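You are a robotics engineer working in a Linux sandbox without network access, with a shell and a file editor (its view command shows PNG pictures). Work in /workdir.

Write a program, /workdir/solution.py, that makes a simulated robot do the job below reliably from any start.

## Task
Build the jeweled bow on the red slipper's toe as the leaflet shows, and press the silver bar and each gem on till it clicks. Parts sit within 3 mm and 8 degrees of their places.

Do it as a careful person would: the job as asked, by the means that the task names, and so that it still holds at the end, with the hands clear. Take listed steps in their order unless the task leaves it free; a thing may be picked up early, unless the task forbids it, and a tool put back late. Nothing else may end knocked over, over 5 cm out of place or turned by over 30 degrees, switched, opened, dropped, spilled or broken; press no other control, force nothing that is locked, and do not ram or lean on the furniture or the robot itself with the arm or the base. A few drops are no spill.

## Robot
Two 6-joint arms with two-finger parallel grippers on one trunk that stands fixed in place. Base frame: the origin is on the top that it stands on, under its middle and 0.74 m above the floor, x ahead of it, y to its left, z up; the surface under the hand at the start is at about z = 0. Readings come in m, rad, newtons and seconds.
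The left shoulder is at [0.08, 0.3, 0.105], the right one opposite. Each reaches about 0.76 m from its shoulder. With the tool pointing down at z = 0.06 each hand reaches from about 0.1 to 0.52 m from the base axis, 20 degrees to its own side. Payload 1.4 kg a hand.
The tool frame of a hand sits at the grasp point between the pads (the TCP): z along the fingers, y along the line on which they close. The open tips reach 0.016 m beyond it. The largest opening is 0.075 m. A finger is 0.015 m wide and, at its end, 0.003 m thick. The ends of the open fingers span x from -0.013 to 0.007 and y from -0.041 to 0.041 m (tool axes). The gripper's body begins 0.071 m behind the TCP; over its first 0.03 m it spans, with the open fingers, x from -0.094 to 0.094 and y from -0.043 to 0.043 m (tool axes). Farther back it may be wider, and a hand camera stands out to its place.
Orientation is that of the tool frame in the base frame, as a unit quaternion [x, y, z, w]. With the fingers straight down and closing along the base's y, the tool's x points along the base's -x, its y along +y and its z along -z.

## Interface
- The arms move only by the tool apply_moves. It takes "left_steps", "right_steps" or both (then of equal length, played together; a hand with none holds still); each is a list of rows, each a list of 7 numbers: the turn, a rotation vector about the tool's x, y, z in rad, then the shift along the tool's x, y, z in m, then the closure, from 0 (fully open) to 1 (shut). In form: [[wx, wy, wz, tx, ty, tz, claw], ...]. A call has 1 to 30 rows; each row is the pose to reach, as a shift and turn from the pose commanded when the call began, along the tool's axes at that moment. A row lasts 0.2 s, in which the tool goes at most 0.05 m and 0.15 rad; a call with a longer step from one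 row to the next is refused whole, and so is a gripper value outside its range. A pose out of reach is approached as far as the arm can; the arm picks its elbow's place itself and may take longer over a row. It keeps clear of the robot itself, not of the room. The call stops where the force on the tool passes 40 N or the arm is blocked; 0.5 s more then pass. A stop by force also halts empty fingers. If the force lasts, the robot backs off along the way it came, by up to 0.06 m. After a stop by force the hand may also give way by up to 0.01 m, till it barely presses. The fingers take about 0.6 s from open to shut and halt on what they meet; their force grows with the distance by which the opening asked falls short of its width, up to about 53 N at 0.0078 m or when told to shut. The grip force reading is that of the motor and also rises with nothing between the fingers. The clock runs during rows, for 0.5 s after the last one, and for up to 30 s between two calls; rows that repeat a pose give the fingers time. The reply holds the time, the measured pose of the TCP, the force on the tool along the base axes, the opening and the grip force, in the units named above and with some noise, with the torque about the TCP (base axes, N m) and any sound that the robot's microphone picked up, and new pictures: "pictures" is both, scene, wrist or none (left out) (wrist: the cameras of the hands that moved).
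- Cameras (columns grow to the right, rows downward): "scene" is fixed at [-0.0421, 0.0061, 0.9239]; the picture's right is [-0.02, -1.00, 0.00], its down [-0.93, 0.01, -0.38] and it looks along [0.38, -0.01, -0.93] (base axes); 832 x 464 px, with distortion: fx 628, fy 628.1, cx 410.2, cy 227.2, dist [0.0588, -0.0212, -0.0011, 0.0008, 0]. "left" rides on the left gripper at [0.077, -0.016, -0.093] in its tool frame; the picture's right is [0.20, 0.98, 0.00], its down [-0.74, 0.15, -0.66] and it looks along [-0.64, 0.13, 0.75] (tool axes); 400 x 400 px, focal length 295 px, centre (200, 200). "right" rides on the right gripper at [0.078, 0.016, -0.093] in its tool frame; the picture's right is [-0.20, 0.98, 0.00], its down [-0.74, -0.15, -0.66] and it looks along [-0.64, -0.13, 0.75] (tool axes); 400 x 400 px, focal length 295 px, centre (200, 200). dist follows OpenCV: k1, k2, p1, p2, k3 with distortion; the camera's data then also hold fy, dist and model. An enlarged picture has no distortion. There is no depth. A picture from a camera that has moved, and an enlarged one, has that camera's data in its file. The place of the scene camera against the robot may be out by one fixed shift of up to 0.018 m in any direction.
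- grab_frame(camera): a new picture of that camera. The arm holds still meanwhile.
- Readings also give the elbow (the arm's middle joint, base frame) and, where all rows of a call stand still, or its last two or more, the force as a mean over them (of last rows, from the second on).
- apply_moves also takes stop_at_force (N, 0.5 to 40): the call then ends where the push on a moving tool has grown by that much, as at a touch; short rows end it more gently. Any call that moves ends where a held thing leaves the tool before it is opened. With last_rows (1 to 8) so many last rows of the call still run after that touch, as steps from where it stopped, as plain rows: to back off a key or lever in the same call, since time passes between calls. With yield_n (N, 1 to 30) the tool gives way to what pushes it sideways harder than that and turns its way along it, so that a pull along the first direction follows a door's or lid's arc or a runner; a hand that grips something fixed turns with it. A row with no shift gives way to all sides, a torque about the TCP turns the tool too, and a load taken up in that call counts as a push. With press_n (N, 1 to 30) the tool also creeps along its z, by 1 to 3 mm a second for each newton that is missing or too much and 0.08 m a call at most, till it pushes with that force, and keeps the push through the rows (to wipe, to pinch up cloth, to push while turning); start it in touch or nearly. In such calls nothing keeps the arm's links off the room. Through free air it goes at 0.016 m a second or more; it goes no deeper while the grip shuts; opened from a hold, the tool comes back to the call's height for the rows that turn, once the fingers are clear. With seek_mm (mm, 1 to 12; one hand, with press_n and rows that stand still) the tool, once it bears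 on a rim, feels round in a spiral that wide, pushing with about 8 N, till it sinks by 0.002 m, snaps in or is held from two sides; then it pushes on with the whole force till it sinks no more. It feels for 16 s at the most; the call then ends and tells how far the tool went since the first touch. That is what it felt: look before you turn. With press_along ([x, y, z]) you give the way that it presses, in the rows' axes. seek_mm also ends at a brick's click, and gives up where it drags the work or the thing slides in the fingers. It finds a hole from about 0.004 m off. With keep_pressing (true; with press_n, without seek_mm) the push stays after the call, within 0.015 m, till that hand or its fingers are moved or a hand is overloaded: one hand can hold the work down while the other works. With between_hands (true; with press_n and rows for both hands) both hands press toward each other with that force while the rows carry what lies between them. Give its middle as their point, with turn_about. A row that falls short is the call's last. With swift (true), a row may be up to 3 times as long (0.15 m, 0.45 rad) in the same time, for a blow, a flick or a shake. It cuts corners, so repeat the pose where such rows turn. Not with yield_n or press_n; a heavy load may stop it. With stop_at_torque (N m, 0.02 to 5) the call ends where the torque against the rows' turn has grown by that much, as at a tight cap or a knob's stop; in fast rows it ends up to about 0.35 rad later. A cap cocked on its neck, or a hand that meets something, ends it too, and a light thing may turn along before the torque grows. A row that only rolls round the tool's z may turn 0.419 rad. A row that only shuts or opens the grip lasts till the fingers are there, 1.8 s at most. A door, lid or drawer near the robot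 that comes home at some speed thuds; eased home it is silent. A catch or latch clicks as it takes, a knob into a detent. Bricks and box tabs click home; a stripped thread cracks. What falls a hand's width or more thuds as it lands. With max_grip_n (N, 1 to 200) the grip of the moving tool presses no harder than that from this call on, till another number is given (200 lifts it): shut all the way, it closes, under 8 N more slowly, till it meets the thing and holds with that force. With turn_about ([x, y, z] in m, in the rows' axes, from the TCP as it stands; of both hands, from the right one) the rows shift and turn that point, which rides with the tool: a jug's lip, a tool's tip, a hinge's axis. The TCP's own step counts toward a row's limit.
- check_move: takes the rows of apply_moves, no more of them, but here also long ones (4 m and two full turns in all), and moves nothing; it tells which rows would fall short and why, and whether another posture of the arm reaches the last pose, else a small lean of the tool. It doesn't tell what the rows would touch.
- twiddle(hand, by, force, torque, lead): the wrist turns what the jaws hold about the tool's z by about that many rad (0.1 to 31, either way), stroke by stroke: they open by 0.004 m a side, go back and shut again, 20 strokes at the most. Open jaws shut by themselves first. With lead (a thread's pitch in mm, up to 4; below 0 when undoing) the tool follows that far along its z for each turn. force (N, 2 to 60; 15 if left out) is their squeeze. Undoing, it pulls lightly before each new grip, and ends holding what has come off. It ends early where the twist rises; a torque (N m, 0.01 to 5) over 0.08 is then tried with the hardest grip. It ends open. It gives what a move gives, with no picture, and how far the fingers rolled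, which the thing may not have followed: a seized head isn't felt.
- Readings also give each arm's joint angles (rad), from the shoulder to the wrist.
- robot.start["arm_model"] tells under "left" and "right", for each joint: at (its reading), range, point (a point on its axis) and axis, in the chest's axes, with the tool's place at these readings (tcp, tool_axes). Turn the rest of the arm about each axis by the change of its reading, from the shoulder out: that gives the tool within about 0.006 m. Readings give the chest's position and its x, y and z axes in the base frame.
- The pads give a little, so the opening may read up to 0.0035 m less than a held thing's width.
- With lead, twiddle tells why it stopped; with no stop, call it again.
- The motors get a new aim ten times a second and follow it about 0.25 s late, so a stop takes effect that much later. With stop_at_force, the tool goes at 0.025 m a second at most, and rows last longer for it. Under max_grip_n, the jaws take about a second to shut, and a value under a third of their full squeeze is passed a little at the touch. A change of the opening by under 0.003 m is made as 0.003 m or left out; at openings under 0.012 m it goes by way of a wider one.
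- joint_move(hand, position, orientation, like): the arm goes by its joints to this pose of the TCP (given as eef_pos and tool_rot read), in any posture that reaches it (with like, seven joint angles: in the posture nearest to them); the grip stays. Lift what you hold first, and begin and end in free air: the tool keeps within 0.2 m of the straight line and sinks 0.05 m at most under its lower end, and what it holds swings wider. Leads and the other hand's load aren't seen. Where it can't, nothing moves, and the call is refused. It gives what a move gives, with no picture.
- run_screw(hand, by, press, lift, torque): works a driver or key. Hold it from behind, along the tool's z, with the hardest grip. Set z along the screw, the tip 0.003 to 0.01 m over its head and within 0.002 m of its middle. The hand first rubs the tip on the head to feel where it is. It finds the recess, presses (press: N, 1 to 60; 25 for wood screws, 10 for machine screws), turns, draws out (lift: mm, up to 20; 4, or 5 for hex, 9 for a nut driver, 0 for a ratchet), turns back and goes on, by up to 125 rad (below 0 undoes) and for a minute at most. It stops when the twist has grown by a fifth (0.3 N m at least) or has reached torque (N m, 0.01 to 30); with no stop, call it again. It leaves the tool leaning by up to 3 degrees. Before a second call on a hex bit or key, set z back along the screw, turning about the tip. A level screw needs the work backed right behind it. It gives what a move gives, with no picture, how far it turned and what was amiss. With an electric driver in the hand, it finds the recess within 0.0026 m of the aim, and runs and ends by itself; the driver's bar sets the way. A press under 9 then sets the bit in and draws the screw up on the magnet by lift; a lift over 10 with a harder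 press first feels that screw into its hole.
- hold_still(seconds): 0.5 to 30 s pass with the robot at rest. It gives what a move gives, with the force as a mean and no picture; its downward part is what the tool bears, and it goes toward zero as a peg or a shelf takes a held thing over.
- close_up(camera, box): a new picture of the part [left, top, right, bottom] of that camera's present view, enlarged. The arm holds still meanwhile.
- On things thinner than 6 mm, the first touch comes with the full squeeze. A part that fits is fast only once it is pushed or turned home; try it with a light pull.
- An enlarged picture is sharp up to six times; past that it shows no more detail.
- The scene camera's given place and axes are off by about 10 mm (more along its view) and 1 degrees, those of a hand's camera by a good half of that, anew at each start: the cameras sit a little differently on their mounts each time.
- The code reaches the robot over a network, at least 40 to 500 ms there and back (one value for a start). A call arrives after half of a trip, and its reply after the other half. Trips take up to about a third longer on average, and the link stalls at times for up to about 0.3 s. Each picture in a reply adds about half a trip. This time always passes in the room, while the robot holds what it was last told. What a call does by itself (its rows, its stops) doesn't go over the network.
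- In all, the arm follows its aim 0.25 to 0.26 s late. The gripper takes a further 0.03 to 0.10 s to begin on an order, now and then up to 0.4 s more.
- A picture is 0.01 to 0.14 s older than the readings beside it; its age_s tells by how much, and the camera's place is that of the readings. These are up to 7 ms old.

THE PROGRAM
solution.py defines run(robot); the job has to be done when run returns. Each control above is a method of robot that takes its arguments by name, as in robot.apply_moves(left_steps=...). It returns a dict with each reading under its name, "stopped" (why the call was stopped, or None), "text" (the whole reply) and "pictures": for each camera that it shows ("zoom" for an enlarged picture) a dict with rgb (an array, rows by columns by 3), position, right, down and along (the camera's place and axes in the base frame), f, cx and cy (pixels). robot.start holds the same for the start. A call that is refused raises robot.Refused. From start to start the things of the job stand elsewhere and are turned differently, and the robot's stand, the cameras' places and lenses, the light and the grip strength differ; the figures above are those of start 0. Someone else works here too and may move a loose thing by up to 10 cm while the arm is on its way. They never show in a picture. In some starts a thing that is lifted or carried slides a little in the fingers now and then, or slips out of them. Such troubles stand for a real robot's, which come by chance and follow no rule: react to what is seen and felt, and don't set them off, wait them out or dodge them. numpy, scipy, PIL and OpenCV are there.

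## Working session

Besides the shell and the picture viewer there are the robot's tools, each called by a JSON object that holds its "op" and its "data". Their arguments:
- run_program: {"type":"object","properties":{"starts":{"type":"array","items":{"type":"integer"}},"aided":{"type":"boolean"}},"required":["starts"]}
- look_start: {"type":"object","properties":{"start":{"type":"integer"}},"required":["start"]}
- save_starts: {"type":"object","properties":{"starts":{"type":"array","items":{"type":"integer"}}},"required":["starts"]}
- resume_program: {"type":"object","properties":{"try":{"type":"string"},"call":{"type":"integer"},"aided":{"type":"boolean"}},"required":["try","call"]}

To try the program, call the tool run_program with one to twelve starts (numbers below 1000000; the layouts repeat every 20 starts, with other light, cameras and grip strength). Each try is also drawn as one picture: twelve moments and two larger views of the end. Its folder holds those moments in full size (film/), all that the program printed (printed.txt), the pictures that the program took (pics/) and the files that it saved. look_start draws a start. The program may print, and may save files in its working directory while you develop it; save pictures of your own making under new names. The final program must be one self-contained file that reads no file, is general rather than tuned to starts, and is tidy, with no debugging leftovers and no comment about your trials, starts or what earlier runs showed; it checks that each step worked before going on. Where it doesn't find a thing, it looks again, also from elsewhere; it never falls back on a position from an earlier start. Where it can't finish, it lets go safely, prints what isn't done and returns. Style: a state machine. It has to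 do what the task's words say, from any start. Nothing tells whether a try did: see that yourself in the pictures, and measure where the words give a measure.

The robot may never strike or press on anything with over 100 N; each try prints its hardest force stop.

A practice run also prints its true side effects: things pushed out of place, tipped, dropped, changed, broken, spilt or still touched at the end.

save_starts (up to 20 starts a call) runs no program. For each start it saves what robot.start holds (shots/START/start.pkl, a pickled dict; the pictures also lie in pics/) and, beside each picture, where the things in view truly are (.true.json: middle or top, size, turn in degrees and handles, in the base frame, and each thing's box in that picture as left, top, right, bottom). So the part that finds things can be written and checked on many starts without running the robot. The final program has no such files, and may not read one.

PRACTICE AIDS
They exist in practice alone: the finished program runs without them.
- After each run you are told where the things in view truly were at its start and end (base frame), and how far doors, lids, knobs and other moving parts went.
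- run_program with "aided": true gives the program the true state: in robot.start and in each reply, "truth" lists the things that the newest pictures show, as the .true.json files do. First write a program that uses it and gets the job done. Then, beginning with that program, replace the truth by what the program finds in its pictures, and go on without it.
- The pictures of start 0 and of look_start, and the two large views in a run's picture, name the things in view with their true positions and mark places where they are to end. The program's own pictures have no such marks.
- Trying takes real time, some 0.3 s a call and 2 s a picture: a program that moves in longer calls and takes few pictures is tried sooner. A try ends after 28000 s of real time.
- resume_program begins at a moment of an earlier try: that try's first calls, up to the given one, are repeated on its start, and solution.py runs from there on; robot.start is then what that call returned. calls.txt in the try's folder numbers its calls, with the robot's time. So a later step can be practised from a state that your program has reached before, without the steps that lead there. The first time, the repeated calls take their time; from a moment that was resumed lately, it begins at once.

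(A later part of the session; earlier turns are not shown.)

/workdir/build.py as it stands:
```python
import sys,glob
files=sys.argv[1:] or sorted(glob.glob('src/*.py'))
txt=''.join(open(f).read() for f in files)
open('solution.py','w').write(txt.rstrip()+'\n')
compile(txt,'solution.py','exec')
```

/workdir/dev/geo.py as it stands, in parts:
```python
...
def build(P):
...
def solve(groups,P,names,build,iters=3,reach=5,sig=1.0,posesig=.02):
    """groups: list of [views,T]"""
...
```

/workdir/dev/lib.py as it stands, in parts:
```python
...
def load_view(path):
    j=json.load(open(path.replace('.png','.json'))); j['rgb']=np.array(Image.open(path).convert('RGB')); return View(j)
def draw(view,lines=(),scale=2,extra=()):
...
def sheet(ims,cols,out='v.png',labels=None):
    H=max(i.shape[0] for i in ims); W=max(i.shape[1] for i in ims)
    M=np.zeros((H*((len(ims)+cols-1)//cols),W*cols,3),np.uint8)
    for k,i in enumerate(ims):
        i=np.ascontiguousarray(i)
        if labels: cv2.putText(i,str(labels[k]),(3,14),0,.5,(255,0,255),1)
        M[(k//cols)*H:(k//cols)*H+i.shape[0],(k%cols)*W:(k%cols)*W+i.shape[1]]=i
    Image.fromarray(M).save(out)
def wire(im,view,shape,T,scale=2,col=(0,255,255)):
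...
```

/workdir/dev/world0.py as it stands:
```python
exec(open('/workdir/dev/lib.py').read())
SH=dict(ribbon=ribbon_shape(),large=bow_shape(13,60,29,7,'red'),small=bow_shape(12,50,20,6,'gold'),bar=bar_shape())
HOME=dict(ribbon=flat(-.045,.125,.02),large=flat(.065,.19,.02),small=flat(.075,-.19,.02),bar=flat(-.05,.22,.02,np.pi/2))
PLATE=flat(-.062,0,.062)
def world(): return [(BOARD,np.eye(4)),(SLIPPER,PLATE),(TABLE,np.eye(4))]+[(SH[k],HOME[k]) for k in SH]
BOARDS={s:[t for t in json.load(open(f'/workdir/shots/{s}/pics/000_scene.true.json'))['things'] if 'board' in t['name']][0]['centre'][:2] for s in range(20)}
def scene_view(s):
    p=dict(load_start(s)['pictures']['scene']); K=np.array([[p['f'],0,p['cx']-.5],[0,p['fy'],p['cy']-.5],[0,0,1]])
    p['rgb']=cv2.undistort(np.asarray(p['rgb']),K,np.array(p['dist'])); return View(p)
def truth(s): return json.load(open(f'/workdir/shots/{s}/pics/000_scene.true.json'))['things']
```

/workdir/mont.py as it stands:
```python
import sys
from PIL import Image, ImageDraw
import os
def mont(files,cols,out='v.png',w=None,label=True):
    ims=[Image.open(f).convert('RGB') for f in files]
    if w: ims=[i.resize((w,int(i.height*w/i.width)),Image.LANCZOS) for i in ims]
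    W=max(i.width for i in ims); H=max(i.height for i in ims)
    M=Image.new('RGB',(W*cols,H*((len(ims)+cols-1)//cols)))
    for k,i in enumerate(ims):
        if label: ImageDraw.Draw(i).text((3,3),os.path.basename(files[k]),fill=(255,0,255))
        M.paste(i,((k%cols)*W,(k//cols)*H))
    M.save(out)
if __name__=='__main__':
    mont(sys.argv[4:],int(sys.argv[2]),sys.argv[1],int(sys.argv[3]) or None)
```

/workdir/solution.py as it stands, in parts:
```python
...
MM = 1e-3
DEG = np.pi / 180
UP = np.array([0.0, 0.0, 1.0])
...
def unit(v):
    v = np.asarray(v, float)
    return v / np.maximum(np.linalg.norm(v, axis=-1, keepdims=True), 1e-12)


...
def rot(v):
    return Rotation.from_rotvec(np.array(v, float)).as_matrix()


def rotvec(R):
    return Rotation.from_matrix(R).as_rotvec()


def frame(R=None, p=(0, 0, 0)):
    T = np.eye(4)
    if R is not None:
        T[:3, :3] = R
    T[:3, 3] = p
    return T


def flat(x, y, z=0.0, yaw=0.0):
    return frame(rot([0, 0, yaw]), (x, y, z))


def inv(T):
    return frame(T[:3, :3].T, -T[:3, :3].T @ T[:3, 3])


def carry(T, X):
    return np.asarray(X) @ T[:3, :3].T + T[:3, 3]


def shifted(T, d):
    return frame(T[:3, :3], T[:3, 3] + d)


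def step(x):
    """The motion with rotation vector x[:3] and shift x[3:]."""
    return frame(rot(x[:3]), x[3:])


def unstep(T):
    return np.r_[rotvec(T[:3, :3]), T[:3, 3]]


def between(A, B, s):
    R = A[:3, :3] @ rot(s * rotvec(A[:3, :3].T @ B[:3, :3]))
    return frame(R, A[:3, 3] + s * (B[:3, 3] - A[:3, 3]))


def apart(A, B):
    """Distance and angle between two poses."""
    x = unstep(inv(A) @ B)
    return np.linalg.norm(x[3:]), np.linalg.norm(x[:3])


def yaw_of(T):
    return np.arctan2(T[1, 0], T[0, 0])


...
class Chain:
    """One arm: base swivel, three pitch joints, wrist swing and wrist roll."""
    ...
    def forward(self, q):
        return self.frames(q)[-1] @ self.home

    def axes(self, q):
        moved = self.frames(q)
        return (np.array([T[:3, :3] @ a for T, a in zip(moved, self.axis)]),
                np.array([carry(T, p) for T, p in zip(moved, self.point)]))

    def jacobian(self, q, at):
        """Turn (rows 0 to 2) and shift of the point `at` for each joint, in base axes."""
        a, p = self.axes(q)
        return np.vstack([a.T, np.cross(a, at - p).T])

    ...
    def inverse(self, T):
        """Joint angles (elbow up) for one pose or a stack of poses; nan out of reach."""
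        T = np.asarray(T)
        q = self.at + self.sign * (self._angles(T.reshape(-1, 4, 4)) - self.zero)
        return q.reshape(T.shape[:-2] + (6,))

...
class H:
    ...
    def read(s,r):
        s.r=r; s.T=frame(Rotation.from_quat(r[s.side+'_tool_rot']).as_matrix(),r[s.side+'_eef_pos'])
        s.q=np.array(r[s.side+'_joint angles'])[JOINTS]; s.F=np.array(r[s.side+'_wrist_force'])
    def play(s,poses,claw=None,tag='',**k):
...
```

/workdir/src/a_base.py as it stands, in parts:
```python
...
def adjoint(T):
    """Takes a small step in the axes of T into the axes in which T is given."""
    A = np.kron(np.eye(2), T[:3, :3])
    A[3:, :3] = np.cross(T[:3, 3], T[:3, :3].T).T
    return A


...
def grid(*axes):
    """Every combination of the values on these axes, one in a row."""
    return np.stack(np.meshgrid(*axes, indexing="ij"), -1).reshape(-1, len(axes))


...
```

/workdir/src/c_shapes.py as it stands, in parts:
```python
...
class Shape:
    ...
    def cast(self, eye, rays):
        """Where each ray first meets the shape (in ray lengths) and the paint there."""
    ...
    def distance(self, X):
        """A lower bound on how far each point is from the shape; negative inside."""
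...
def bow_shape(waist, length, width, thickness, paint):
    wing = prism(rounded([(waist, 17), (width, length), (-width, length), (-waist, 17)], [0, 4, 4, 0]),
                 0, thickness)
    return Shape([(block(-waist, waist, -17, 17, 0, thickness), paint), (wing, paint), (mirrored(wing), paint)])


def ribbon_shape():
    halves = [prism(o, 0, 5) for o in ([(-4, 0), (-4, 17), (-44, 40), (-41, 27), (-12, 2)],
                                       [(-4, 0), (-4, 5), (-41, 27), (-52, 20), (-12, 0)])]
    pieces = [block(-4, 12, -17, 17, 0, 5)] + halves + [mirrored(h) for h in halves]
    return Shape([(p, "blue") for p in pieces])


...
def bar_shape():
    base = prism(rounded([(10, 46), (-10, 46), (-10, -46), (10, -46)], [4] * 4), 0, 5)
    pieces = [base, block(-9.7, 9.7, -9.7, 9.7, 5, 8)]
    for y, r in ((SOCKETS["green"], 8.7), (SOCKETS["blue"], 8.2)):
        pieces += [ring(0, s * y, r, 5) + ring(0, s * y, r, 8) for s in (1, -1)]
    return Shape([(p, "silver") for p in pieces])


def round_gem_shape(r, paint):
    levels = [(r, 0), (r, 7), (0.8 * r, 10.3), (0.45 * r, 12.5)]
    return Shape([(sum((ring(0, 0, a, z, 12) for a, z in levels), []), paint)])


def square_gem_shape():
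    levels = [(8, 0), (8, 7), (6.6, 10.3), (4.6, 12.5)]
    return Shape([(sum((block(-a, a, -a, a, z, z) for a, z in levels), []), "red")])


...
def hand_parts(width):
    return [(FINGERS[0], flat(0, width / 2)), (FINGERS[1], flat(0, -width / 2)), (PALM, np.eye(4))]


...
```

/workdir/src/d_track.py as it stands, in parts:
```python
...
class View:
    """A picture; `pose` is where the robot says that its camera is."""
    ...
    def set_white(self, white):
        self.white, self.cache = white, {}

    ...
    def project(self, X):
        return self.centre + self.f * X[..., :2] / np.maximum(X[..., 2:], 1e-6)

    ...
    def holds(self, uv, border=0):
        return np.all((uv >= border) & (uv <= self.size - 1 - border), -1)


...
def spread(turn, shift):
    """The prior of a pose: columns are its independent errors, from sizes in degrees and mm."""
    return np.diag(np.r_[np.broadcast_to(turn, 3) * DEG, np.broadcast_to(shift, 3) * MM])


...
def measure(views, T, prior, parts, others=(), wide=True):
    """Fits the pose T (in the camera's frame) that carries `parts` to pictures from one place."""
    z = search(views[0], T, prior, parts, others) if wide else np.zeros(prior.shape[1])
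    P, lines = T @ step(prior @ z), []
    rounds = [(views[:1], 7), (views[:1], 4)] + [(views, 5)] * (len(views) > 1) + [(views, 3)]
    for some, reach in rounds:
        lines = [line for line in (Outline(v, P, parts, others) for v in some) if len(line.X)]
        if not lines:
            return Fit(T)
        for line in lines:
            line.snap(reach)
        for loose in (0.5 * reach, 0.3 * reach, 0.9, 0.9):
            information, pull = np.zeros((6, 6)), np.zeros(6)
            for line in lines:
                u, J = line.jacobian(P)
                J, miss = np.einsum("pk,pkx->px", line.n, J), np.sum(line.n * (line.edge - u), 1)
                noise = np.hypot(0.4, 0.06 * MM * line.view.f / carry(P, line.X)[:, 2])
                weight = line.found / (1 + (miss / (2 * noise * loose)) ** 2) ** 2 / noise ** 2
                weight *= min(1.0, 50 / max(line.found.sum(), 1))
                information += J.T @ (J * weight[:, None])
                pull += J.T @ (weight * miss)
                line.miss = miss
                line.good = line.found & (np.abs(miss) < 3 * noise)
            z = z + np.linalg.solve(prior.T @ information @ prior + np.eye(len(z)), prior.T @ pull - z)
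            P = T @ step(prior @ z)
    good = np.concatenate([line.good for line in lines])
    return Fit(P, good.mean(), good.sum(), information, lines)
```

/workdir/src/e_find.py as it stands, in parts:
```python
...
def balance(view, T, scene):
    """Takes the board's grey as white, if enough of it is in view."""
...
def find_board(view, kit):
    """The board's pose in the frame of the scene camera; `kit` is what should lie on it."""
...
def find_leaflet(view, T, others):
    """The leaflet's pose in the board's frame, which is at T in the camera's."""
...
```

```bash
cd /workdir; cat > src/f_world.py <<'EOF'

# ---------------------------------------------------------------- what is where

class Trouble(Exception):
    """A step did not work as it should."""


class Thing:
    """A loose part. T is its pose in the board's frame, or None while it is held or lost."""

    def __init__(self, name, shape, T=None):
        self.name, self.shape, self.T = name, shape, T
        self.gem = name in GEMS
        self.seated = False


GEMS = {"red gem": square_gem_shape(), "green gem": round_gem_shape(7, "green"),
        "blue gem": round_gem_shape(6.5, "blue")}


class World:
    """Everything but the robot, in the board's frame: x toward the heel, z up from the table."""

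    def __init__(self):
        self.base = None
        self.plate = flat(-62 * MM, 0, 62 * MM)
        self.leaflet = flat(0.15, 0)
        self.things = [Thing("ribbon", ribbon_shape(), flat(-0.045, 0.125, 0.02)),
                       Thing("large bow", bow_shape(13, 60, 29, 7, "red"), flat(0.065, 0.19, 0.02)),
                       Thing("small bow", bow_shape(12, 50, 20, 6, "gold"), flat(0.075, -0.19, 0.02)),
                       Thing("bar", bar_shape(), flat(-0.05, 0.22, 0.02, np.pi / 2))]

    def fixed(self):
        return [(BOARD, np.eye(4)), (SLIPPER, self.plate), (TABLE, np.eye(4))]

    def loose(self, without=()):
        return [(t.shape, t.T) for t in self.things if t.T is not None and t not in without]

    def scene(self, without=()):
        return self.fixed() + self.loose(without) + [(LEAFLET, self.leaflet)]

    def clearance(self, X, radius, without=()):
        """How near the balls at X (any number of sets of them) come to anything."""
        scene = self.scene(without) + [(LEAFLET, self.leaflet @ flat(0, y)) for y in (-0.13, 0.13)]
        gaps = np.min([shape.distance(carry(inv(T), X.reshape(-1, 3))) for shape, T in scene], 0)
        return (gaps.reshape(X.shape[:-1]) - radius).min(-1)

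    def floor(self, X):
        """The height of the table, board or pad under these points."""
        X = np.atleast_2d(X)
        high = np.array([0, 0, 50.0])
        depth = cast([(BOARD, frame(None, -high)), (TABLE, frame(None, -high))], X * [1, 1, 0] - high)[0]
        return 50 * (1 - depth)
EOF
cat > src/g_arm.py <<'EOF'

# ---------------------------------------------------------------- one arm

def edge_points(shape, spacing):
    """Points along a shape's edges."""
    points = [np.linspace(a, b, int(np.linalg.norm(b - a) / spacing) + 2) for a, b in shape.ends]
    points = np.vstack(points)
    return points[np.unique(np.round(points / (0.7 * spacing)), axis=0, return_index=True)[1]]


def finger_points():
    """Points that fill the outline of the finger on the side of +y."""
    cuts = np.array([(16, -5.6, 5.4, 0, 2.8), (2.3, -17.7, 5.5, 0, 5.2), (-11.2, -29.4, 5.5, 0.8, 7.6),
                     (-45, -59.7, 7.2, 2.8, 20), (-53, -94, 9, 2.8, 25)])
    points = []
    for z in (16, 13, 10, 6, 1, -5, -12, -22, -34, -45, -53):
        a, b, inner, outer = (np.interp(-z, -cuts[:, 0], c) for c in cuts.T[1:])
        points.append(grid(np.linspace(a, b, 4 if z > 8 else 6), [inner, outer], [z]))
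    return np.vstack(points) * MM


FINGER_POINTS = finger_points()
PALM_POINTS = grid(np.linspace(-92, 8, 6), np.linspace(-40, 40, 4), [-60, -95]) * MM
OPENING = 0.075
TIP = 0.016

# What makes the true tool differ from the readings: the stand (6), the joints' zeros (6), their
# sag under the hand's weight (6) and their play (6), the tool's seat (6), and a rest (6) that
# holds only near one posture.
ERROR_MEAN = np.r_[np.zeros(12), 0, 0.02, 0.02, 0.2, 0.05, 0, np.array([2.7, 0.6, 0.2, 0.5, 1, 1.1]) * MM,
                   np.zeros(12)]
ERROR_SIZE = np.r_[0.015, 0.015, 0.025, 0.018, 0.018, 0.006, [0.025] * 6, 1e-6, 0.04, 0.04, 0.1, 0.1, 0.05,
                   np.array([1.2, 0.6, 0.6, 0.8, 1, 1]) * MM, [0.006] * 3, [0.0015] * 3,
                   [0.002] * 3, [0.0005] * 3]
DEAD_BAND = np.array([6, 12, 14, 12, 8, 10]) * MM


class Arm:
    """Moves one hand by true poses in the board's frame; it learns its own errors from its camera."""

    def __init__(self, robot, side, world):
        self.robot, self.side, self.world = robot, side, world
        self.chain = Chain(robot.start, side)
        self.errors, self.doubt = ERROR_MEAN.copy(), np.diag(ERROR_SIZE ** 2)
        self.slack, self.trim = np.zeros(6), np.zeros(6)
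        self.read(robot.start)
        self.aim, self.opening = self.reading, OPENING
        self.posture = self.q
        self.mount = inv(self.reading) @ View(robot.start["pictures"][side]).pose
        self.white = np.ones(3)
        self.held, self.grip = None, None
        self.other = None

    # ----- readings and the true pose

    def read(self, reply):
        get = lambda key: reply[f"{self.side}_{key}"]
        self.reading = frame(Rotation.from_quat(get("tool_rot")).as_matrix(), get("eef_pos"))
        self.q = self.chain.inverse(self.reading)
        self.width, self.force = get("width"), np.array(get("wrist_force"))

    def stand(self):
        about = frame(None, self.chain.base)
        return self.world.base @ about @ step(self.errors[:6]) @ inv(about)

    def sag(self, q):
        return -self.chain.jacobian(q, carry(self.chain.forward(q), [-0.04, 0, -0.13]))[5]

    def bend(self, q):
        e = self.errors
        return e[6:12] + e[12:18] * self.sag(q) - e[18:24] * self.slack

    def seat(self):
        return step(self.errors[24:30] + self.errors[30:])

    def pose(self, q=None):
        q = self.q if q is None else q
        return self.stand() @ self.chain.forward(q + self.bend(q)) @ self.seat()

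    def camera(self):
        return self.pose() @ self.mount

    def joints(self, T):
        """The readings at which the tool truly is at T; for a stack of poses, roughly."""
        true = self.chain.inverse(inv(self.stand()) @ T @ inv(self.seat()))
        q = true - self.bend(self.q)
        return true - self.bend(q) if q.ndim == 1 and np.isfinite(q).all() else q

    def room(self, q):
        """How far the nearest joint is from its stop; negative out of reach."""
        room = np.minimum(q - self.chain.range[:, 0], self.chain.range[:, 1] - q)
        room[..., 2] -= 0.3
        return np.nan_to_num(room.min(-1), nan=-1.0)

    def sensitivity(self):
        """How the errors move the camera, in its own axes."""
        flange = self.chain.forward(self.q) @ self.mount
        J = np.kron(np.eye(2), flange[:3, :3].T) @ self.chain.jacobian(self.q, flange[:3, 3])
        tool = adjoint(inv(self.mount))
        stand = adjoint(inv(flange) @ frame(None, self.chain.base))
        return np.hstack([stand, J, J * self.sag(self.q), -J * self.slack, tool, tool])

    def forget(self):
        """Lets the part of the errors fade that holds only near the last posture."""
        keep = np.r_[np.ones(30), np.full(6, np.exp(-np.abs(self.q - self.posture).sum() / 0.8 - 0.05))]
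        self.errors *= keep
        self.doubt = self.doubt * np.outer(keep, keep) + np.diag((1 - keep ** 2) * ERROR_SIZE ** 2)
        self.posture = self.q

    def learn(self, camera, information):
        """Takes in a measured pose of the camera."""
        H = self.sensitivity()
        floor = np.diag(np.r_[[0.001] * 3, [0.0002] * 3] ** 2)
        S = H @ self.doubt @ H.T + floor
        gain = self.doubt @ H.T @ np.linalg.solve(np.eye(6) + information @ S, information)
        for _ in range(2):
            before = self.errors if _ == 0 else before
            self.errors = before + gain @ (unstep(inv(self.camera()) @ camera) + H @ (self.errors - before))
        self.doubt = self.doubt - gain @ H @ self.doubt
        self.doubt = (self.doubt + self.doubt.T) / 2

    # ----- the arm's own bulk

    def balls(self, q, T, opening):
        """Balls that fill the hand at T, what it holds, the wrist and the forearm."""
        finger = FINGER_POINTS + [0, opening / 2, 0]
        lens = carry(self.mount, [0, 0, -0.012])
        groups = [(finger, 0), (finger * [1, -1, 1], 0), (PALM_POINTS, 0.006), ([lens], 0.022),
                  (np.linspace(lens, [-0.02, 0, -0.125], 5), 0.01), ([[-0.044, 0, -0.13]], 0.04)]
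        if self.held:
            groups.append((carry(self.grip, edge_points(self.held.shape, 0.006)), 0))
        groups = [(carry(T, X), r) for X, r in groups]
        axis, point = self.chain.axes(q)
        wrist = carry(self.chain.forward(q), self.chain.wrist)
        links = np.vstack([wrist + 0.06 * axis[4], np.linspace(point[3], point[2], 6)])
        groups.append((carry(T @ inv(self.chain.forward(q)), links), 0.042))
        return np.vstack([X for X, _ in groups]), np.concatenate([[r] * len(X) for X, r in groups])

    def trunk(self, q):
        """Balls that fill the foot and the upper arm."""
        point = self.chain.axes(q)[1]
        return carry(self.stand(), np.vstack([np.linspace(self.chain.base * [1, 1, 0], point[1], 4),
                                              np.linspace(point[1], point[2], 8)]))

    def clearance(self, path, opening=None, without=()):
        """How near the arm comes to anything in each of these postures."""
        opening = self.width if opening is None else opening
        sets = [self.balls(q, self.pose(q), opening) for q in path]
        X, radius = np.array([s[0] for s in sets]), sets[0][1]
        gaps = self.world.clearance(X, radius, without)
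        other, size = self.other.balls(self.other.q, self.other.pose(), self.other.width)
        post = carry(self.world.base, np.linspace([0, 0, 0], [-0.06, 0, 0.4], 8))
        fixed = np.vstack([other[::7], other[-15:], self.other.trunk(self.other.q), post])
        for k, q in enumerate(path):
            own = np.linalg.norm(X[k, :-6, None] - self.trunk(q), axis=2).min(1) - radius[:-6] - 0.033
            near = np.linalg.norm(X[k, :, None] - fixed, axis=2).min(1) - radius - 0.06
            gaps[k] = min(gaps[k], own.min(), near.min())
        return gaps

    # ----- moving

    def play(self, path, opening=None, **options):
        """Sends postures as rows. Returns the last reply."""
        self.opening = self.opening if opening is None else opening
        claw = float(np.clip(1 - self.opening / OPENING, 0, 1))
        for first in range(0, len(path), 30):
            some, before = path[first:first + 30], self.q
            poses = [self.chain.forward(q) for q in some]
            rows = [[*map(float, unstep(inv(self.aim) @ T)), claw] for T in poses]
            wanted = {k: v for k, v in options.items() if k != "pictures" or first + 30 >= len(path)}
            reply = self.robot.apply_moves(**{f"{self.side}_steps": rows}, **wanted)
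            self.read(reply)
            lost = reply["stopped"] or "press_n" in options or apart(self.reading, poses[-1])[0] > 0.03
            self.aim = self.reading if lost else poses[-1]
            for q, band in [(q, DEAD_BAND) for q in some if not lost] + [(self.q, 0)]:
                moved = np.clip(before, q - band, q + band) - before
                self.slack = np.clip(self.slack + moved * (np.abs(moved) > 0.0015) / 0.002, -1, 1)
                before = before + moved
            if reply["stopped"]:
                break
        return reply

    def sweep(self, corners, pace=1.0):
        """Rows through these postures, easing in and out at each."""
        path = []
        for a, b in zip(corners, corners[1:]):
            poses = [self.chain.forward(q) for q in np.linspace(a, b, 4)]
            length, turn = np.sum([apart(A, B) for A, B in zip(poses, poses[1:])], 0)
            rows = int(max(length / 0.028, turn / 0.085, np.abs(b - a).max() / 0.085) / pace) + 2
            path += [a + (b - a) * (1 - np.cos(np.pi * k / rows)) / 2 for k in range(1, rows + 1)]
        return path

    def aimed(self):
        return self.chain.inverse(self.aim)

    def raised(self, T, height):
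        """A posture above T, leaning outward as far as the wrist needs."""
        T = shifted(T, UP * max(height - T[2, 3], 0))
        across = np.cross(unit((T[:3, 3] - carry(self.stand(), self.chain.base)) * [1, 1, 0]), UP)
        q = self.joints(np.array([frame(rot(across * a) @ T[:3, :3], T[:3, 3]) for a in np.arange(0, 1, 0.08)]))
        good = np.flatnonzero(self.room(q) > 0.03)
        return [q[good[0]]] if len(good) else []

    def route(self, goal, opening):
        """Postures on a way to the goal that keeps clear of everything."""
        start, ends = self.q, (self.pose(), self.pose(goal))
        need = min(0.014, 0.8 * self.clearance([start, goal], opening).min())
        foot = carry(self.stand(), self.chain.base)
        ways = [[]]
        for height in (0.09, 0.125, 0.16):
            up, over = (self.raised(T, height) for T in ends)
            inward = [shifted(T, (foot - T[:3, 3]) * [0.25, 0.25, 0]) for T in ends]
            back, near = (self.raised(T, height) for T in inward)
            ways += [up, over, up + over, back + over, up + near, back + near, up + back + near + over]
        best = None
        for way in ways:
            corners = [start] + way + [goal]
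            gap = 1.0
            for a, b in zip(corners, corners[1:]):
                steps = int(max(apart(self.chain.forward(a), self.chain.forward(b))[0] / 0.02,
                                np.abs(b - a).max() / 0.15)) + 3
                gap = min(gap, self.clearance(np.linspace(a, b, steps), opening).min())
                if best and gap < best[0]:
                    break
            if best is None or gap > best[0]:
                best = gap, corners
            if gap >= need:
                break
        if best[0] < min(need, 0.003):
            raise Trouble(f"the {self.side} arm has no free way")
        return best[1]

    def travel(self, T, opening=None, **options):
        goal = self.joints(T)
        if self.room(goal) < 0:
            raise Trouble(f"the {self.side} arm cannot reach there")
        corners = self.route(goal, max(self.width, opening or 0))
        self.trim = np.zeros(6)
        reply = self.play(self.sweep([self.aimed()] + corners[1:]) + [goal], opening, **options)
        if reply["stopped"]:
            raise Trouble(f"the {self.side} arm was stopped on its way")
        return reply

    def line(self, T, pace=0.008, hold=1, opening=None, **options):
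        """Straight to T, at `pace` metres a row."""
        A, B = self.aim, self.chain.forward(self.joints(T) + self.trim)
        length, turn = apart(A, B)
        rows = int(max(length / pace, turn / 0.08)) + 1
        path = self.chain.inverse(np.array([between(A, B, min(k / rows, 1)) for k in range(1, rows + hold + 1)]))
        if not np.isfinite(path).all():
            raise Trouble(f"the {self.side} arm cannot reach there")
        return self.play(list(path), opening, **options)

    def settle(self, T, lift=0.008, **options):
        """Comes down on T with every joint moving as it did the time before, so that friction
        leaves the same error each time, and trims that error out of the next."""
        q = self.joints(T)
        back = self.joints(shifted(T, UP * lift)) - q
        back = np.where(np.abs(back) > 0.02, back, np.where(back < -0.004, -0.02, 0.02))
        path = [q + self.trim + back * share for share in (1, 1, 0.66, 0.33, 0, 0)]
        reply = self.play(self.sweep([self.aimed(), path[0]])[:-1] + path, **options)
        if reply["stopped"]:
            raise Trouble(f"the {self.side} hand met something")
        miss = q - self.q
        self.trim = self.trim + miss * np.where(np.abs(miss) > 0.006, 0.9, 0.5)
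        return reply

    # ----- seeing

    def view_of(self, picture):
        view = View(picture)
        view.set_white(self.white)
        return view

    def hand(self):
        """The hand and what it holds, in the camera's frame."""
        parts = hand_parts(self.width) + ([(self.held.shape, self.grip)] if self.held else [])
        return [(shape, inv(self.mount) @ T) for shape, T in parts]

    def around(self, without=()):
        """All that the camera should see, in its frame."""
        T = inv(self.camera())
        return [(shape, T @ P) for shape, P in self.world.scene(without)] + self.hand()

    def close_up(self, view, X, margin=1.25):
        """An enlarged picture of these points of the camera's frame."""
        uv = np.clip(view.project(X), 0, view.size)
        side = int(np.clip(margin * np.ptp(uv, axis=0).max(), 67, view.size.min()))
        corner = np.clip((uv.min(0) + uv.max(0) - side) / 2, 0, view.size - side).astype(int)
        box = [int(v) for v in (*corner, *(corner + side))]
        return self.view_of(self.robot.close_up(camera=self.side, box=box)["pictures"]["zoom"])

    def find_fingers(self):
        """Measures where the camera truly sits, from the fingers at two openings."""
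        prior = spread(0.6, 6)
        for k, opening in enumerate((OPENING, 0.025)):
            picture = self.play([self.aimed()] * 4, opening, pictures="wrist")["pictures"][self.side]
            view = View(picture)
            if k == 0:
                self.mount = inv(self.reading) @ view.pose
            fit = measure([view], inv(self.mount), prior, hand_parts(self.width))
            if fit.share < 0.5:
                raise Trouble(f"the {self.side} camera does not show its fingers")
            self.mount = inv(fit.T)
            prior = np.linalg.cholesky(np.linalg.inv(np.linalg.inv(prior @ prior.T) + fit.information / 2))

    def look(self, reply=None, without=()):
        """Takes a picture and corrects the arm's errors by the board's and slipper's outlines."""
        reply = reply or self.robot.grab_frame(camera=self.side)
        view = self.view_of(reply["pictures"][self.side])
        self.forget()
        camera, H = self.camera(), self.sensitivity()
        prior = adjoint(camera) @ np.linalg.cholesky(H @ self.doubt @ H.T)
        T, world = inv(camera), self.world
        balance(view, T, world.scene() + [(shape, camera @ P) for shape, P in self.hand()])
        self.white = view.white
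        rough = measure([view], T, 1.3 * prior, world.scene(without), self.hand())
        others = [(shape, rough.T @ P) for shape, P in world.scene(without)[3:]] + self.hand()
        fit = measure([view], rough.T, 1.3 * prior, world.fixed(), others, wide=False)
        view.located = fit.share > 0.55 and fit.points >= 30
        if view.located:
            back = adjoint(inv(fit.T))
            self.learn(inv(fit.T), back.T @ fit.information @ back)
        return view
EOF
cat > dev/hook.py <<'EOF'

# ---- dev hooks
import pickle, time, sys
from PIL import Image
np.set_printoptions(precision=2,suppress=True,linewidth=200)
LOG=[]; TRUTH={}; COUNT=[0]
DOWN = frame(np.diag([-1., 1, -1]))
def pose(x,y,z,yaw=0,lean=0,roll=0):
    return flat(x,y,z,yaw*DEG)@DOWN@step([roll*DEG,lean*DEG,0,0,0,0])
def vec(T):
    x=unstep(T); return np.r_[x[3:]*1e3,x[:3]/DEG]
def save():
    pickle.dump(LOG,open('log.pkl','wb'))
def overlay(fit,tag):
    ims=[]
    for l in fit.outlines:
        im=cv2.resize(np.clip(l.view.rgb,0,255).astype(np.uint8),None,fx=1.5,fy=1.5,interpolation=cv2.INTER_CUBIC)
        for p,g in zip(l.edge-l.n*l.miss[:,None],l.good): cv2.circle(im,tuple(np.round((p+.5)*1.5-.5).astype(int)),1,(0,255,0) if g else (255,0,255),-1)
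        ims.append(im)
    if ims:
        COUNT[0]+=1; Image.fromarray(np.hstack(ims)).save('o%03d_%s.jpg'%(COUNT[0],tag),quality=88)
    return COUNT[0]
_measure=measure
LAST=[None]
def measure(*a,**k):
    f=_measure(*a,**k); LAST[0]=f; return f
_learn=Arm.learn
def learn(self,camera,information):
    LOG.append(dict(kind='learn',side=self.side,q=self.q,slack=self.slack,camera=camera,information=information,mount=self.mount,base=self.world.base))
    _learn(self,camera,information)
Arm.learn=learn
_look=Arm.look
def look(self,*a,**k):
    before=self.pose(); v=_look(self,*a,**k); f=LAST[0]; after=self.pose()
    print('   look o%03d %s %.2f %d'%(overlay(f,'look'),self.side,f.share,f.points),'moved',(after[:3,3]-before[:3,3])*1e3,rotvec(after[:3,:3]@before[:3,:3].T)/DEG,'' if v.located else 'NOT LOCATED')
    return v
Arm.look=look
EOF
cat > dev/exp4.py <<'EOF'
def setup(robot):
    w=World(); view=View(robot.close_up(camera='scene',box=[0,0,832,464])['pictures']['zoom'])
    fit=find_board(view,w.fixed()[:2]+w.loose()); B=view.pose@fit.T
    w.base=inv(flat(B[0,3],B[1,3],0,yaw_of(B))); w.leaflet=find_leaflet(view,fit.T,w.fixed()+w.loose()).T
    L,R=Arm(robot,'left',w),Arm(robot,'right',w); L.other,R.other=R,L; L.white=R.white=view.white
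    return w,L,R
def run(robot):
    w,L,R=setup(robot)
    tr=robot.start['truth']; b=np.array([t for t in tr if 'board' in t['name']][0]['centre'])*[1,1,0]
    gems=[t for t in tr if 'gem' in t['name']]
    for A in (L,R):
        foot=carry(A.stand(),A.chain.base); T=A.pose(); d=unit((T[:3,3]-foot)*[1,1,0])
        A.line(shifted(T,-d*.07+UP*.025),pace=.02)
        A.find_fingers(); print(A.side,'mount',vec(A.mount))
    def hover(A,p,h):
        foot=carry(A.stand(),A.chain.base); az=np.arctan2(*(p-foot)[1::-1])/DEG
        for lean in (0,10,20,30,40):
            T=pose(*p,az,-lean); T=T@flat(0,0,-h)
            if A.room(A.joints(T))>.05 and A.clearance([A.joints(T)])[0]>.012: return T
    A=L
    for p in ([-.05,.08,.02],[-.05,-.1,.02],[0,.2,.02]):
        A.look(A.travel(hover(A,np.array(p),.13),.075,pictures='wrist'))
    bar=w.things[3]
    for yaw in (0,60,-60):
        T=pose(-.05,.22,.075,yaw)
        if A.room(A.joints(T))<.05: continue
        v=A.look(A.travel(T,pictures='wrist')); C=inv(A.camera())
        for y in (-.028,0,.028):
            z=A.close_up(v,carry(C@bar.T,grid([-.012,.012],[y-.018,y+.018],[.006])),1.1)
            LOG.append(dict(kind='bar',T=C@bar.T,rgb=z.rgb.astype(np.uint8),f=z.f,centre=z.centre,white=z.white,hand=A.width,mount=A.mount,C=C))
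    for g in gems:
        p=np.array(g['centre'])-b
        for yaw in (0,50):
            T=hover(A,p,.05)
            if T is None: continue
            T=frame(None,p)@flat(0,0,0,yaw*DEG)@frame(None,-p)@T
            if A.room(A.joints(T))<.05 or A.clearance([A.joints(T)])[0]<.012: continue
            v=A.look(A.travel(T,pictures='wrist')); C=inv(A.camera())
            z=A.close_up(v,carry(C,p[None]))
            LOG.append(dict(kind='gem',g=g,p=p,rgb=z.rgb.astype(np.uint8),f=z.f,centre=z.centre,white=z.white,hand=A.width,mount=A.mount,C=C))
    print(L.errors*1e3)
    save()
EOF
python3 build.py src/*.py dev/hook.py dev/exp4.py; python3 -c "exec(open('solution.py').read())"
```

```text
(no output)
```

{"op": "run_program", "data": {"starts": [1], "aided": true}}

```text
start 1: the program ran to its end; ended at 78 s after 38 calls; force stops 0; side effects: none; picture: runs/009_start1/film.png
truly, at the start (base frame, m): ribbon tail piece middle [0.295, 0.285, 0.023], turned -90.0 degrees; large bow middle [0.425, 0.35, 0.024], turned -90.0 degrees; small bow middle [0.435, -0.03, 0.023], turned -90.0 degrees; setting bar middle [0.31, 0.38, 0.024], turned 0.0 degrees; square gem middle [0.464, 0.072, 0.018], turned -28.0 degrees; round gem middle [0.374, -0.11, 0.018], turned 36.0 degrees; round gem middle [0.256, -0.074, 0.021], turned 160.0 degrees; round gem middle [0.232, -0.037, 0.006], turned -79.0 degrees; round gem middle [0.376, 0.034, 0.018], turned 90.0 degrees; flat glitter slipper middle [0.36, 0.16, 0.048], turned -90.0 degrees; bow work board middle [0.36, 0.16, 0.014], turned -90.0 degrees; bow leaflet middle [0.611, 0.13, 0.133], turned -92.0 degrees
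truly, at the end (base frame, m): ribbon tail piece middle [0.295, 0.285, 0.023], turned -90.0 degrees; large bow middle [0.425, 0.35, 0.024], turned -90.0 degrees; small bow middle [0.435, -0.03, 0.023], turned -90.0 degrees; setting bar middle [0.31, 0.38, 0.024], turned 0.0 degrees; square gem middle [0.464, 0.072, 0.018], turned -28.0 degrees; round gem middle [0.374, -0.11, 0.018], turned 36.0 degrees; round gem middle [0.256, -0.074, 0.021], turned 160.0 degrees; round gem middle [0.232, -0.037, 0.006], turned -79.0 degrees; round gem middle [0.376, 0.034, 0.018], turned 90.0 degrees; flat glitter slipper middle [0.357, 0.162, 0.048], turned -90.0 degrees; bow work board middle [0.36, 0.16, 0.014], turned -90.0 degrees; bow leaflet middle [0.611, 0.13, 0.133], turned -92.0 degrees
left mount [ 72.95 -11.7  -90.32 -34.08 -28.47  74.94]
right mount [ 67.58  12.47 -85.74 -29.62 -36.33  96.63]
   look o001 left 0.92 231 moved [ 2.03 13.08  4.96] [-2.34 -5.02  0.64] 
   look o002 left 0.96 241 moved [-2.78 -3.49 -3.64] [0.17 0.11 0.12] 
   look o003 left 1.00 223 moved [-0.16 -0.58  0.33] [ 0.3  -0.09 -0.01] 
   look o004 left 1.00 209 moved [-1.05 -0.95 -0.88] [-0.07  0.17  0.04] 
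   look o005 left 1.00 196 moved [-0.89 -1.03  0.15] [0.01 0.24 0.01] 
   look o006 left 1.00 207 moved [-0.36 -0.05  0.35] [ 0.01 -0.02 -0.05] 
   look o007 left 0.95 230 moved [-1.15  0.13 -0.48] [-0.02  0.06 -0.01] 
   look o008 left 0.96 239 moved [ 0.5  -0.05  0.68] [-0.01  0.    0.1 ] 
   look o009 left 0.94 235 moved [ 0.21  0.3  -0.38] [ 0.06  0.11 -0.11] 
   look o010 left 0.94 236 moved [-0.41 -0.17 -0.01] [-0.03  0.1  -0.02] 
   look o011 left 0.95 237 moved [ 0.66 -0.03  0.33] [-0.03 -0.06  0.07] 
   look o012 left 0.92 229 moved [ 0.13  0.08 -0.23] [ 0.05  0.03 -0.01] 
   look o013 left 0.98 245 moved [-0.7  -0.02  0.17] [ 0.14 -0.09  0.06] 
   look o014 left 0.76 190 moved [ 0.17 -0.04 -0.22] [-0.15 -0.09 -0.01] 
[  0.18  -2.87   3.96 -15.27  16.86  -0.54  -3.96 -12.07  -6.03 -61.3  -23.95   6.75   0.    31.99 -19.28 130.09  59.33   0.08   2.63   0.09   0.31   0.19   1.05   0.91  -1.72  -5.    -0.57   0.2
   0.26  -0.18   0.07  -0.3   -0.63   0.13  -0.1    0.1 ]
```

```bash
cd /workdir; R=runs/009_start1; ls $R $R/film | tr '\n' ' '; cat $R/calls.txt | head -40 | cut -c1-110; python3 mont.py a.png 4 450 $R/o00[1-9]*.jpg $R/o01[0-4]*.jpg
```

```text
runs/009_start1: calls.txt film film.png log.pkl o001_look.jpg o002_look.jpg o003_look.jpg o004_look.jpg o005_look.jpg o006_look.jpg o007_look.jpg o008_look.jpg o009_look.jpg o010_look.jpg o011_look.jpg o012_look.jpg o013_look.jpg o014_look.jpg pics printed.txt solution.py  runs/009_start1/film: 00_0s.png 01_6s.png 02_12s.png 03_19s.png 04_25s.png 05_30s.png 06_47s.png 07_54s.png 08_61s.png 09_69s.png 10_78s.png 11_78s.png 1 0.2 s close_up
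2 3.9 s apply_moves
3 5.5 s apply_moves
4 7.8 s apply_moves
5 9.8 s apply_moves
6 11.5 s apply_moves
7 13.7 s apply_moves
8 15.7 s apply_moves
9 18.7 s apply_moves
10 22.5 s apply_moves
11 24.8 s apply_moves
12 25.3 s close_up
13 25.7 s close_up
14 26.1 s close_up
15 30.1 s apply_moves
16 30.6 s close_up
17 30.9 s close_up
18 31.4 s close_up
19 37.8 s apply_moves
20 38.4 s close_up
21 38.8 s close_up
22 39.2 s close_up
23 46.8 s apply_moves
24 47.3 s close_up
25 54.0 s apply_moves
26 54.5 s close_up
27 57.0 s apply_moves
28 57.5 s close_up
29 61.2 s apply_moves
30 61.7 s close_up
31 65.3 s apply_moves
32 65.9 s close_up
33 69.5 s apply_moves
34 70.1 s close_up
35 73.4 s apply_moves
36 74.0 s close_up
37 77.5 s apply_moves
38 78.1 s close_up
```

View /workdir/a.png

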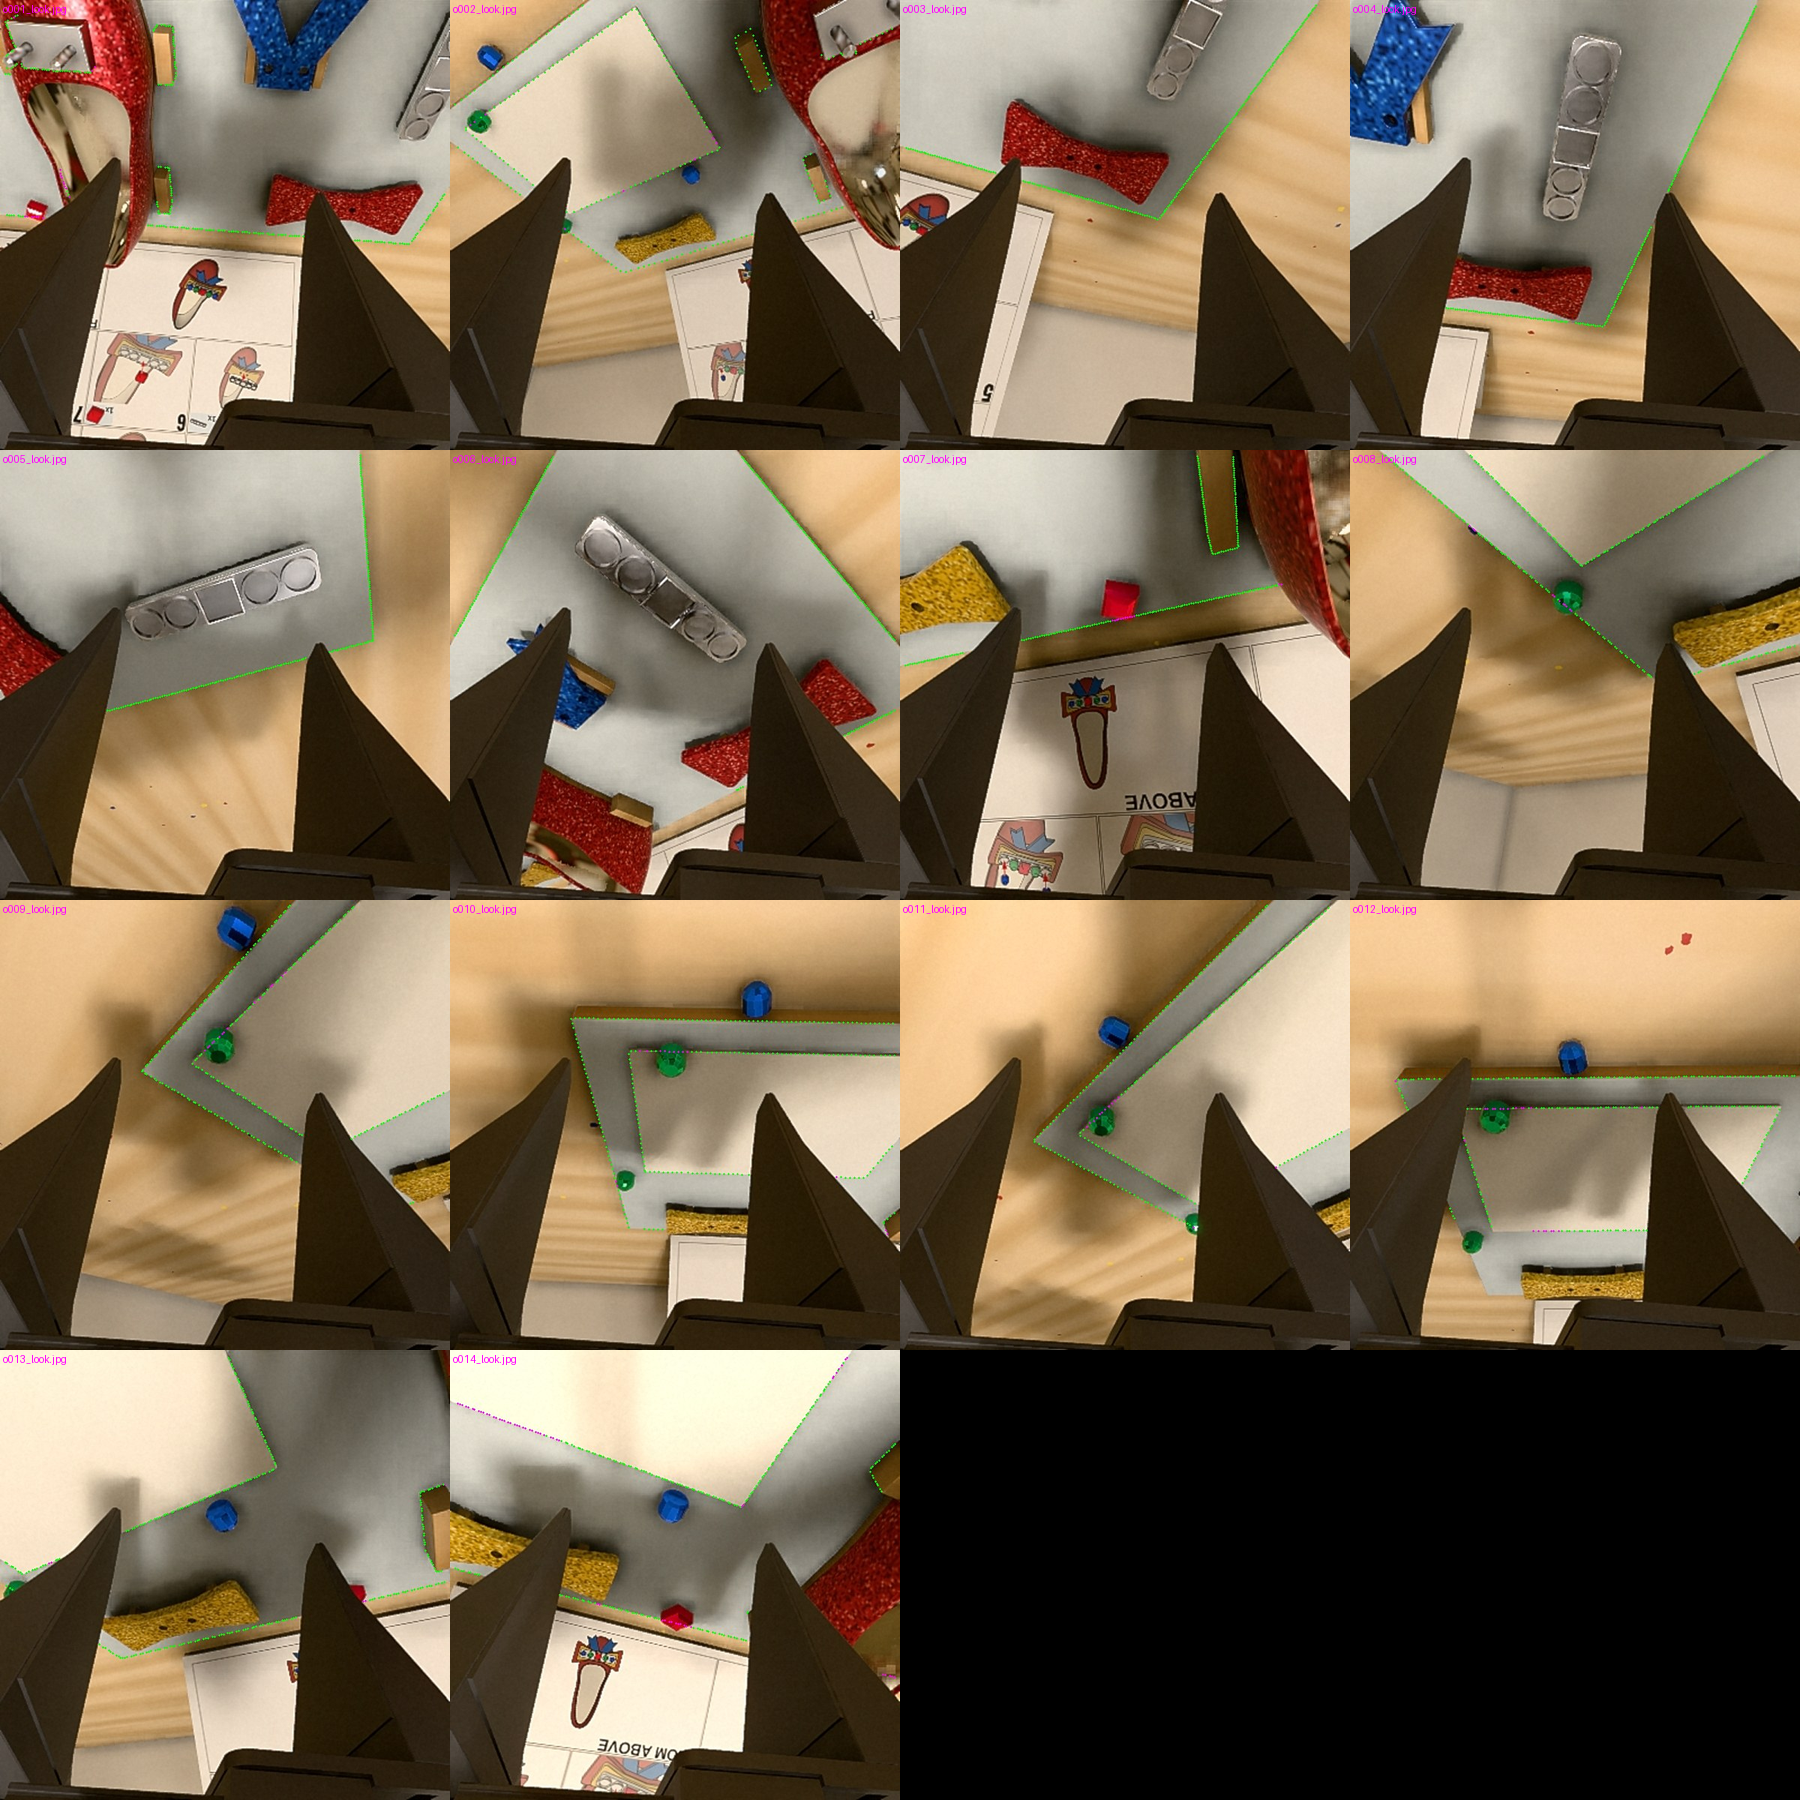

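```bash
cd /workdir; cat > dev/t6.py <<'EOF'
exec(open('/workdir/dev/world0.py').read())
L=[l for l in pickle.load(open('runs/009_start1/log.pkl','rb')) if l['kind']=='learn']
F=sorted(glob.glob('runs/009_start1/pics/*_left.png'))[3:]
ims=[]
for k in (0,1,5,6):
    v=load_view(F[k]); ims.append(wire(draw(v,[],1),v,SLIPPER,inv(L[k]['camera'])@PLATE,1))
P,Ts=pickle.load(open('dev/geo.pkl','rb'))
for s,T in zip((6,0,12,7),Ts):
    best=None
    for f in sorted(glob.glob(f'runs/005_start{s}/pics/*_zoom.png')):
        v=load_view(f); uv=v.project(carry(T@PLATE,SLIPPER.points))
        if v.holds(uv,-10).all() and (best is None or v.f>best[0].f): best=v,uv
    v,uv=best; im=wire(draw(v,[],3),v,SLIPPER,T@PLATE,3); a=np.maximum(uv.min(0)*3-30,0).astype(int); b=(uv.max(0)*3+30).astype(int)
    im=im[a[1]:b[1],a[0]:b[0]]; sc=400/max(im.shape[:2]); ims.append(cv2.resize(im,None,fx=sc,fy=sc,interpolation=cv2.INTER_AREA))
sheet(ims,4)
EOF
python3 dev/t6.py
```

```text
(no output)
```

View /workdir/v.png

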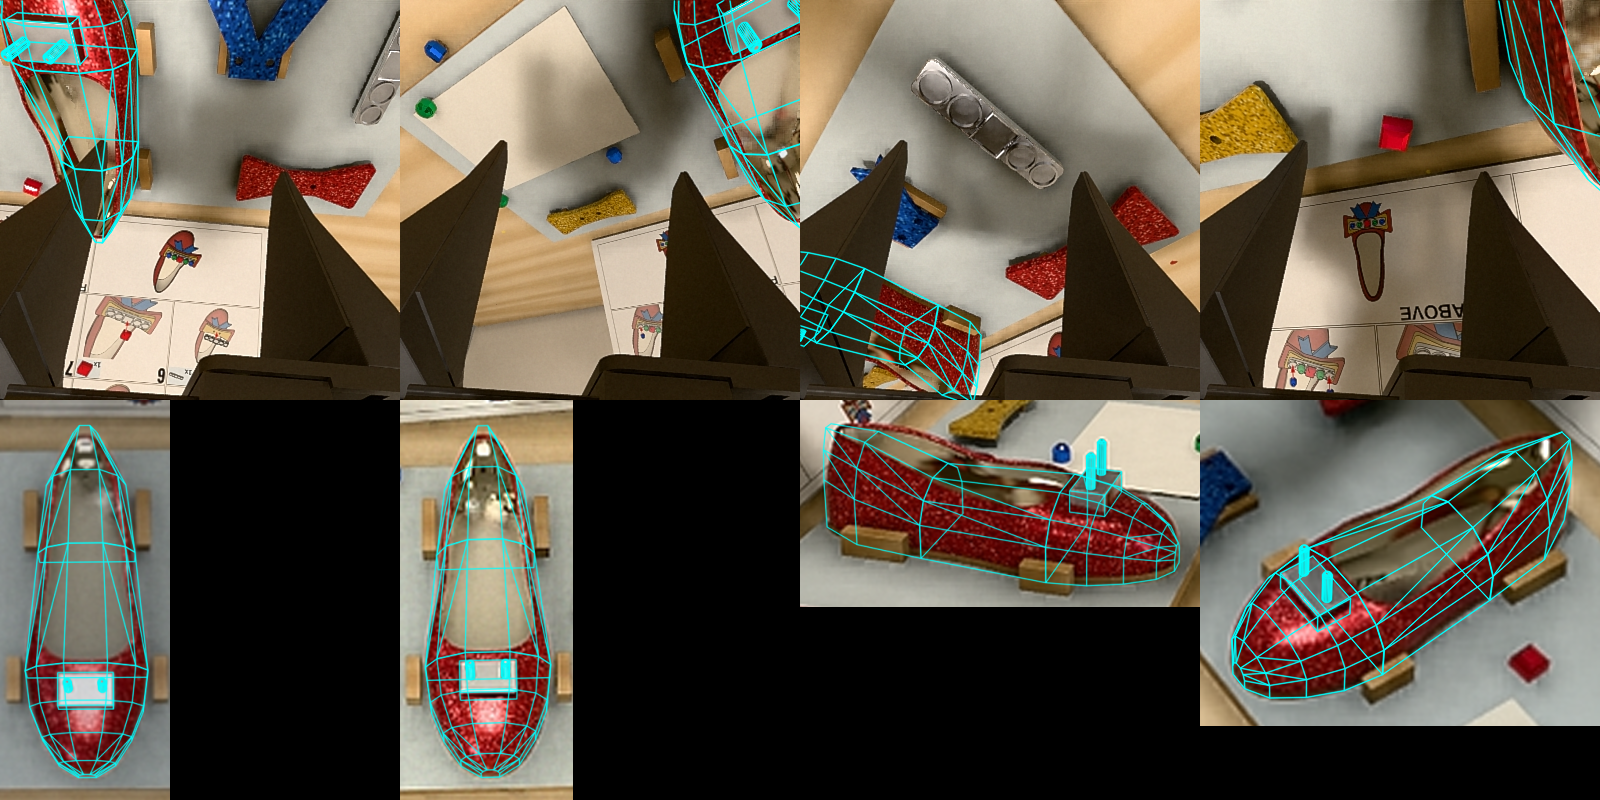

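```bash
cd /workdir
python3 - <<'EOF'
exec(open('/workdir/dev/world0.py').read())
L=[l for l in pickle.load(open('runs/009_start1/log.pkl','rb')) if l['kind']!='learn']
sheet([l['rgb'] for l in L if l['kind']=='gem']+[l['rgb'] for l in L if l['kind']=='bar'][:8],4)
EOF
```

```text
(no output)
```

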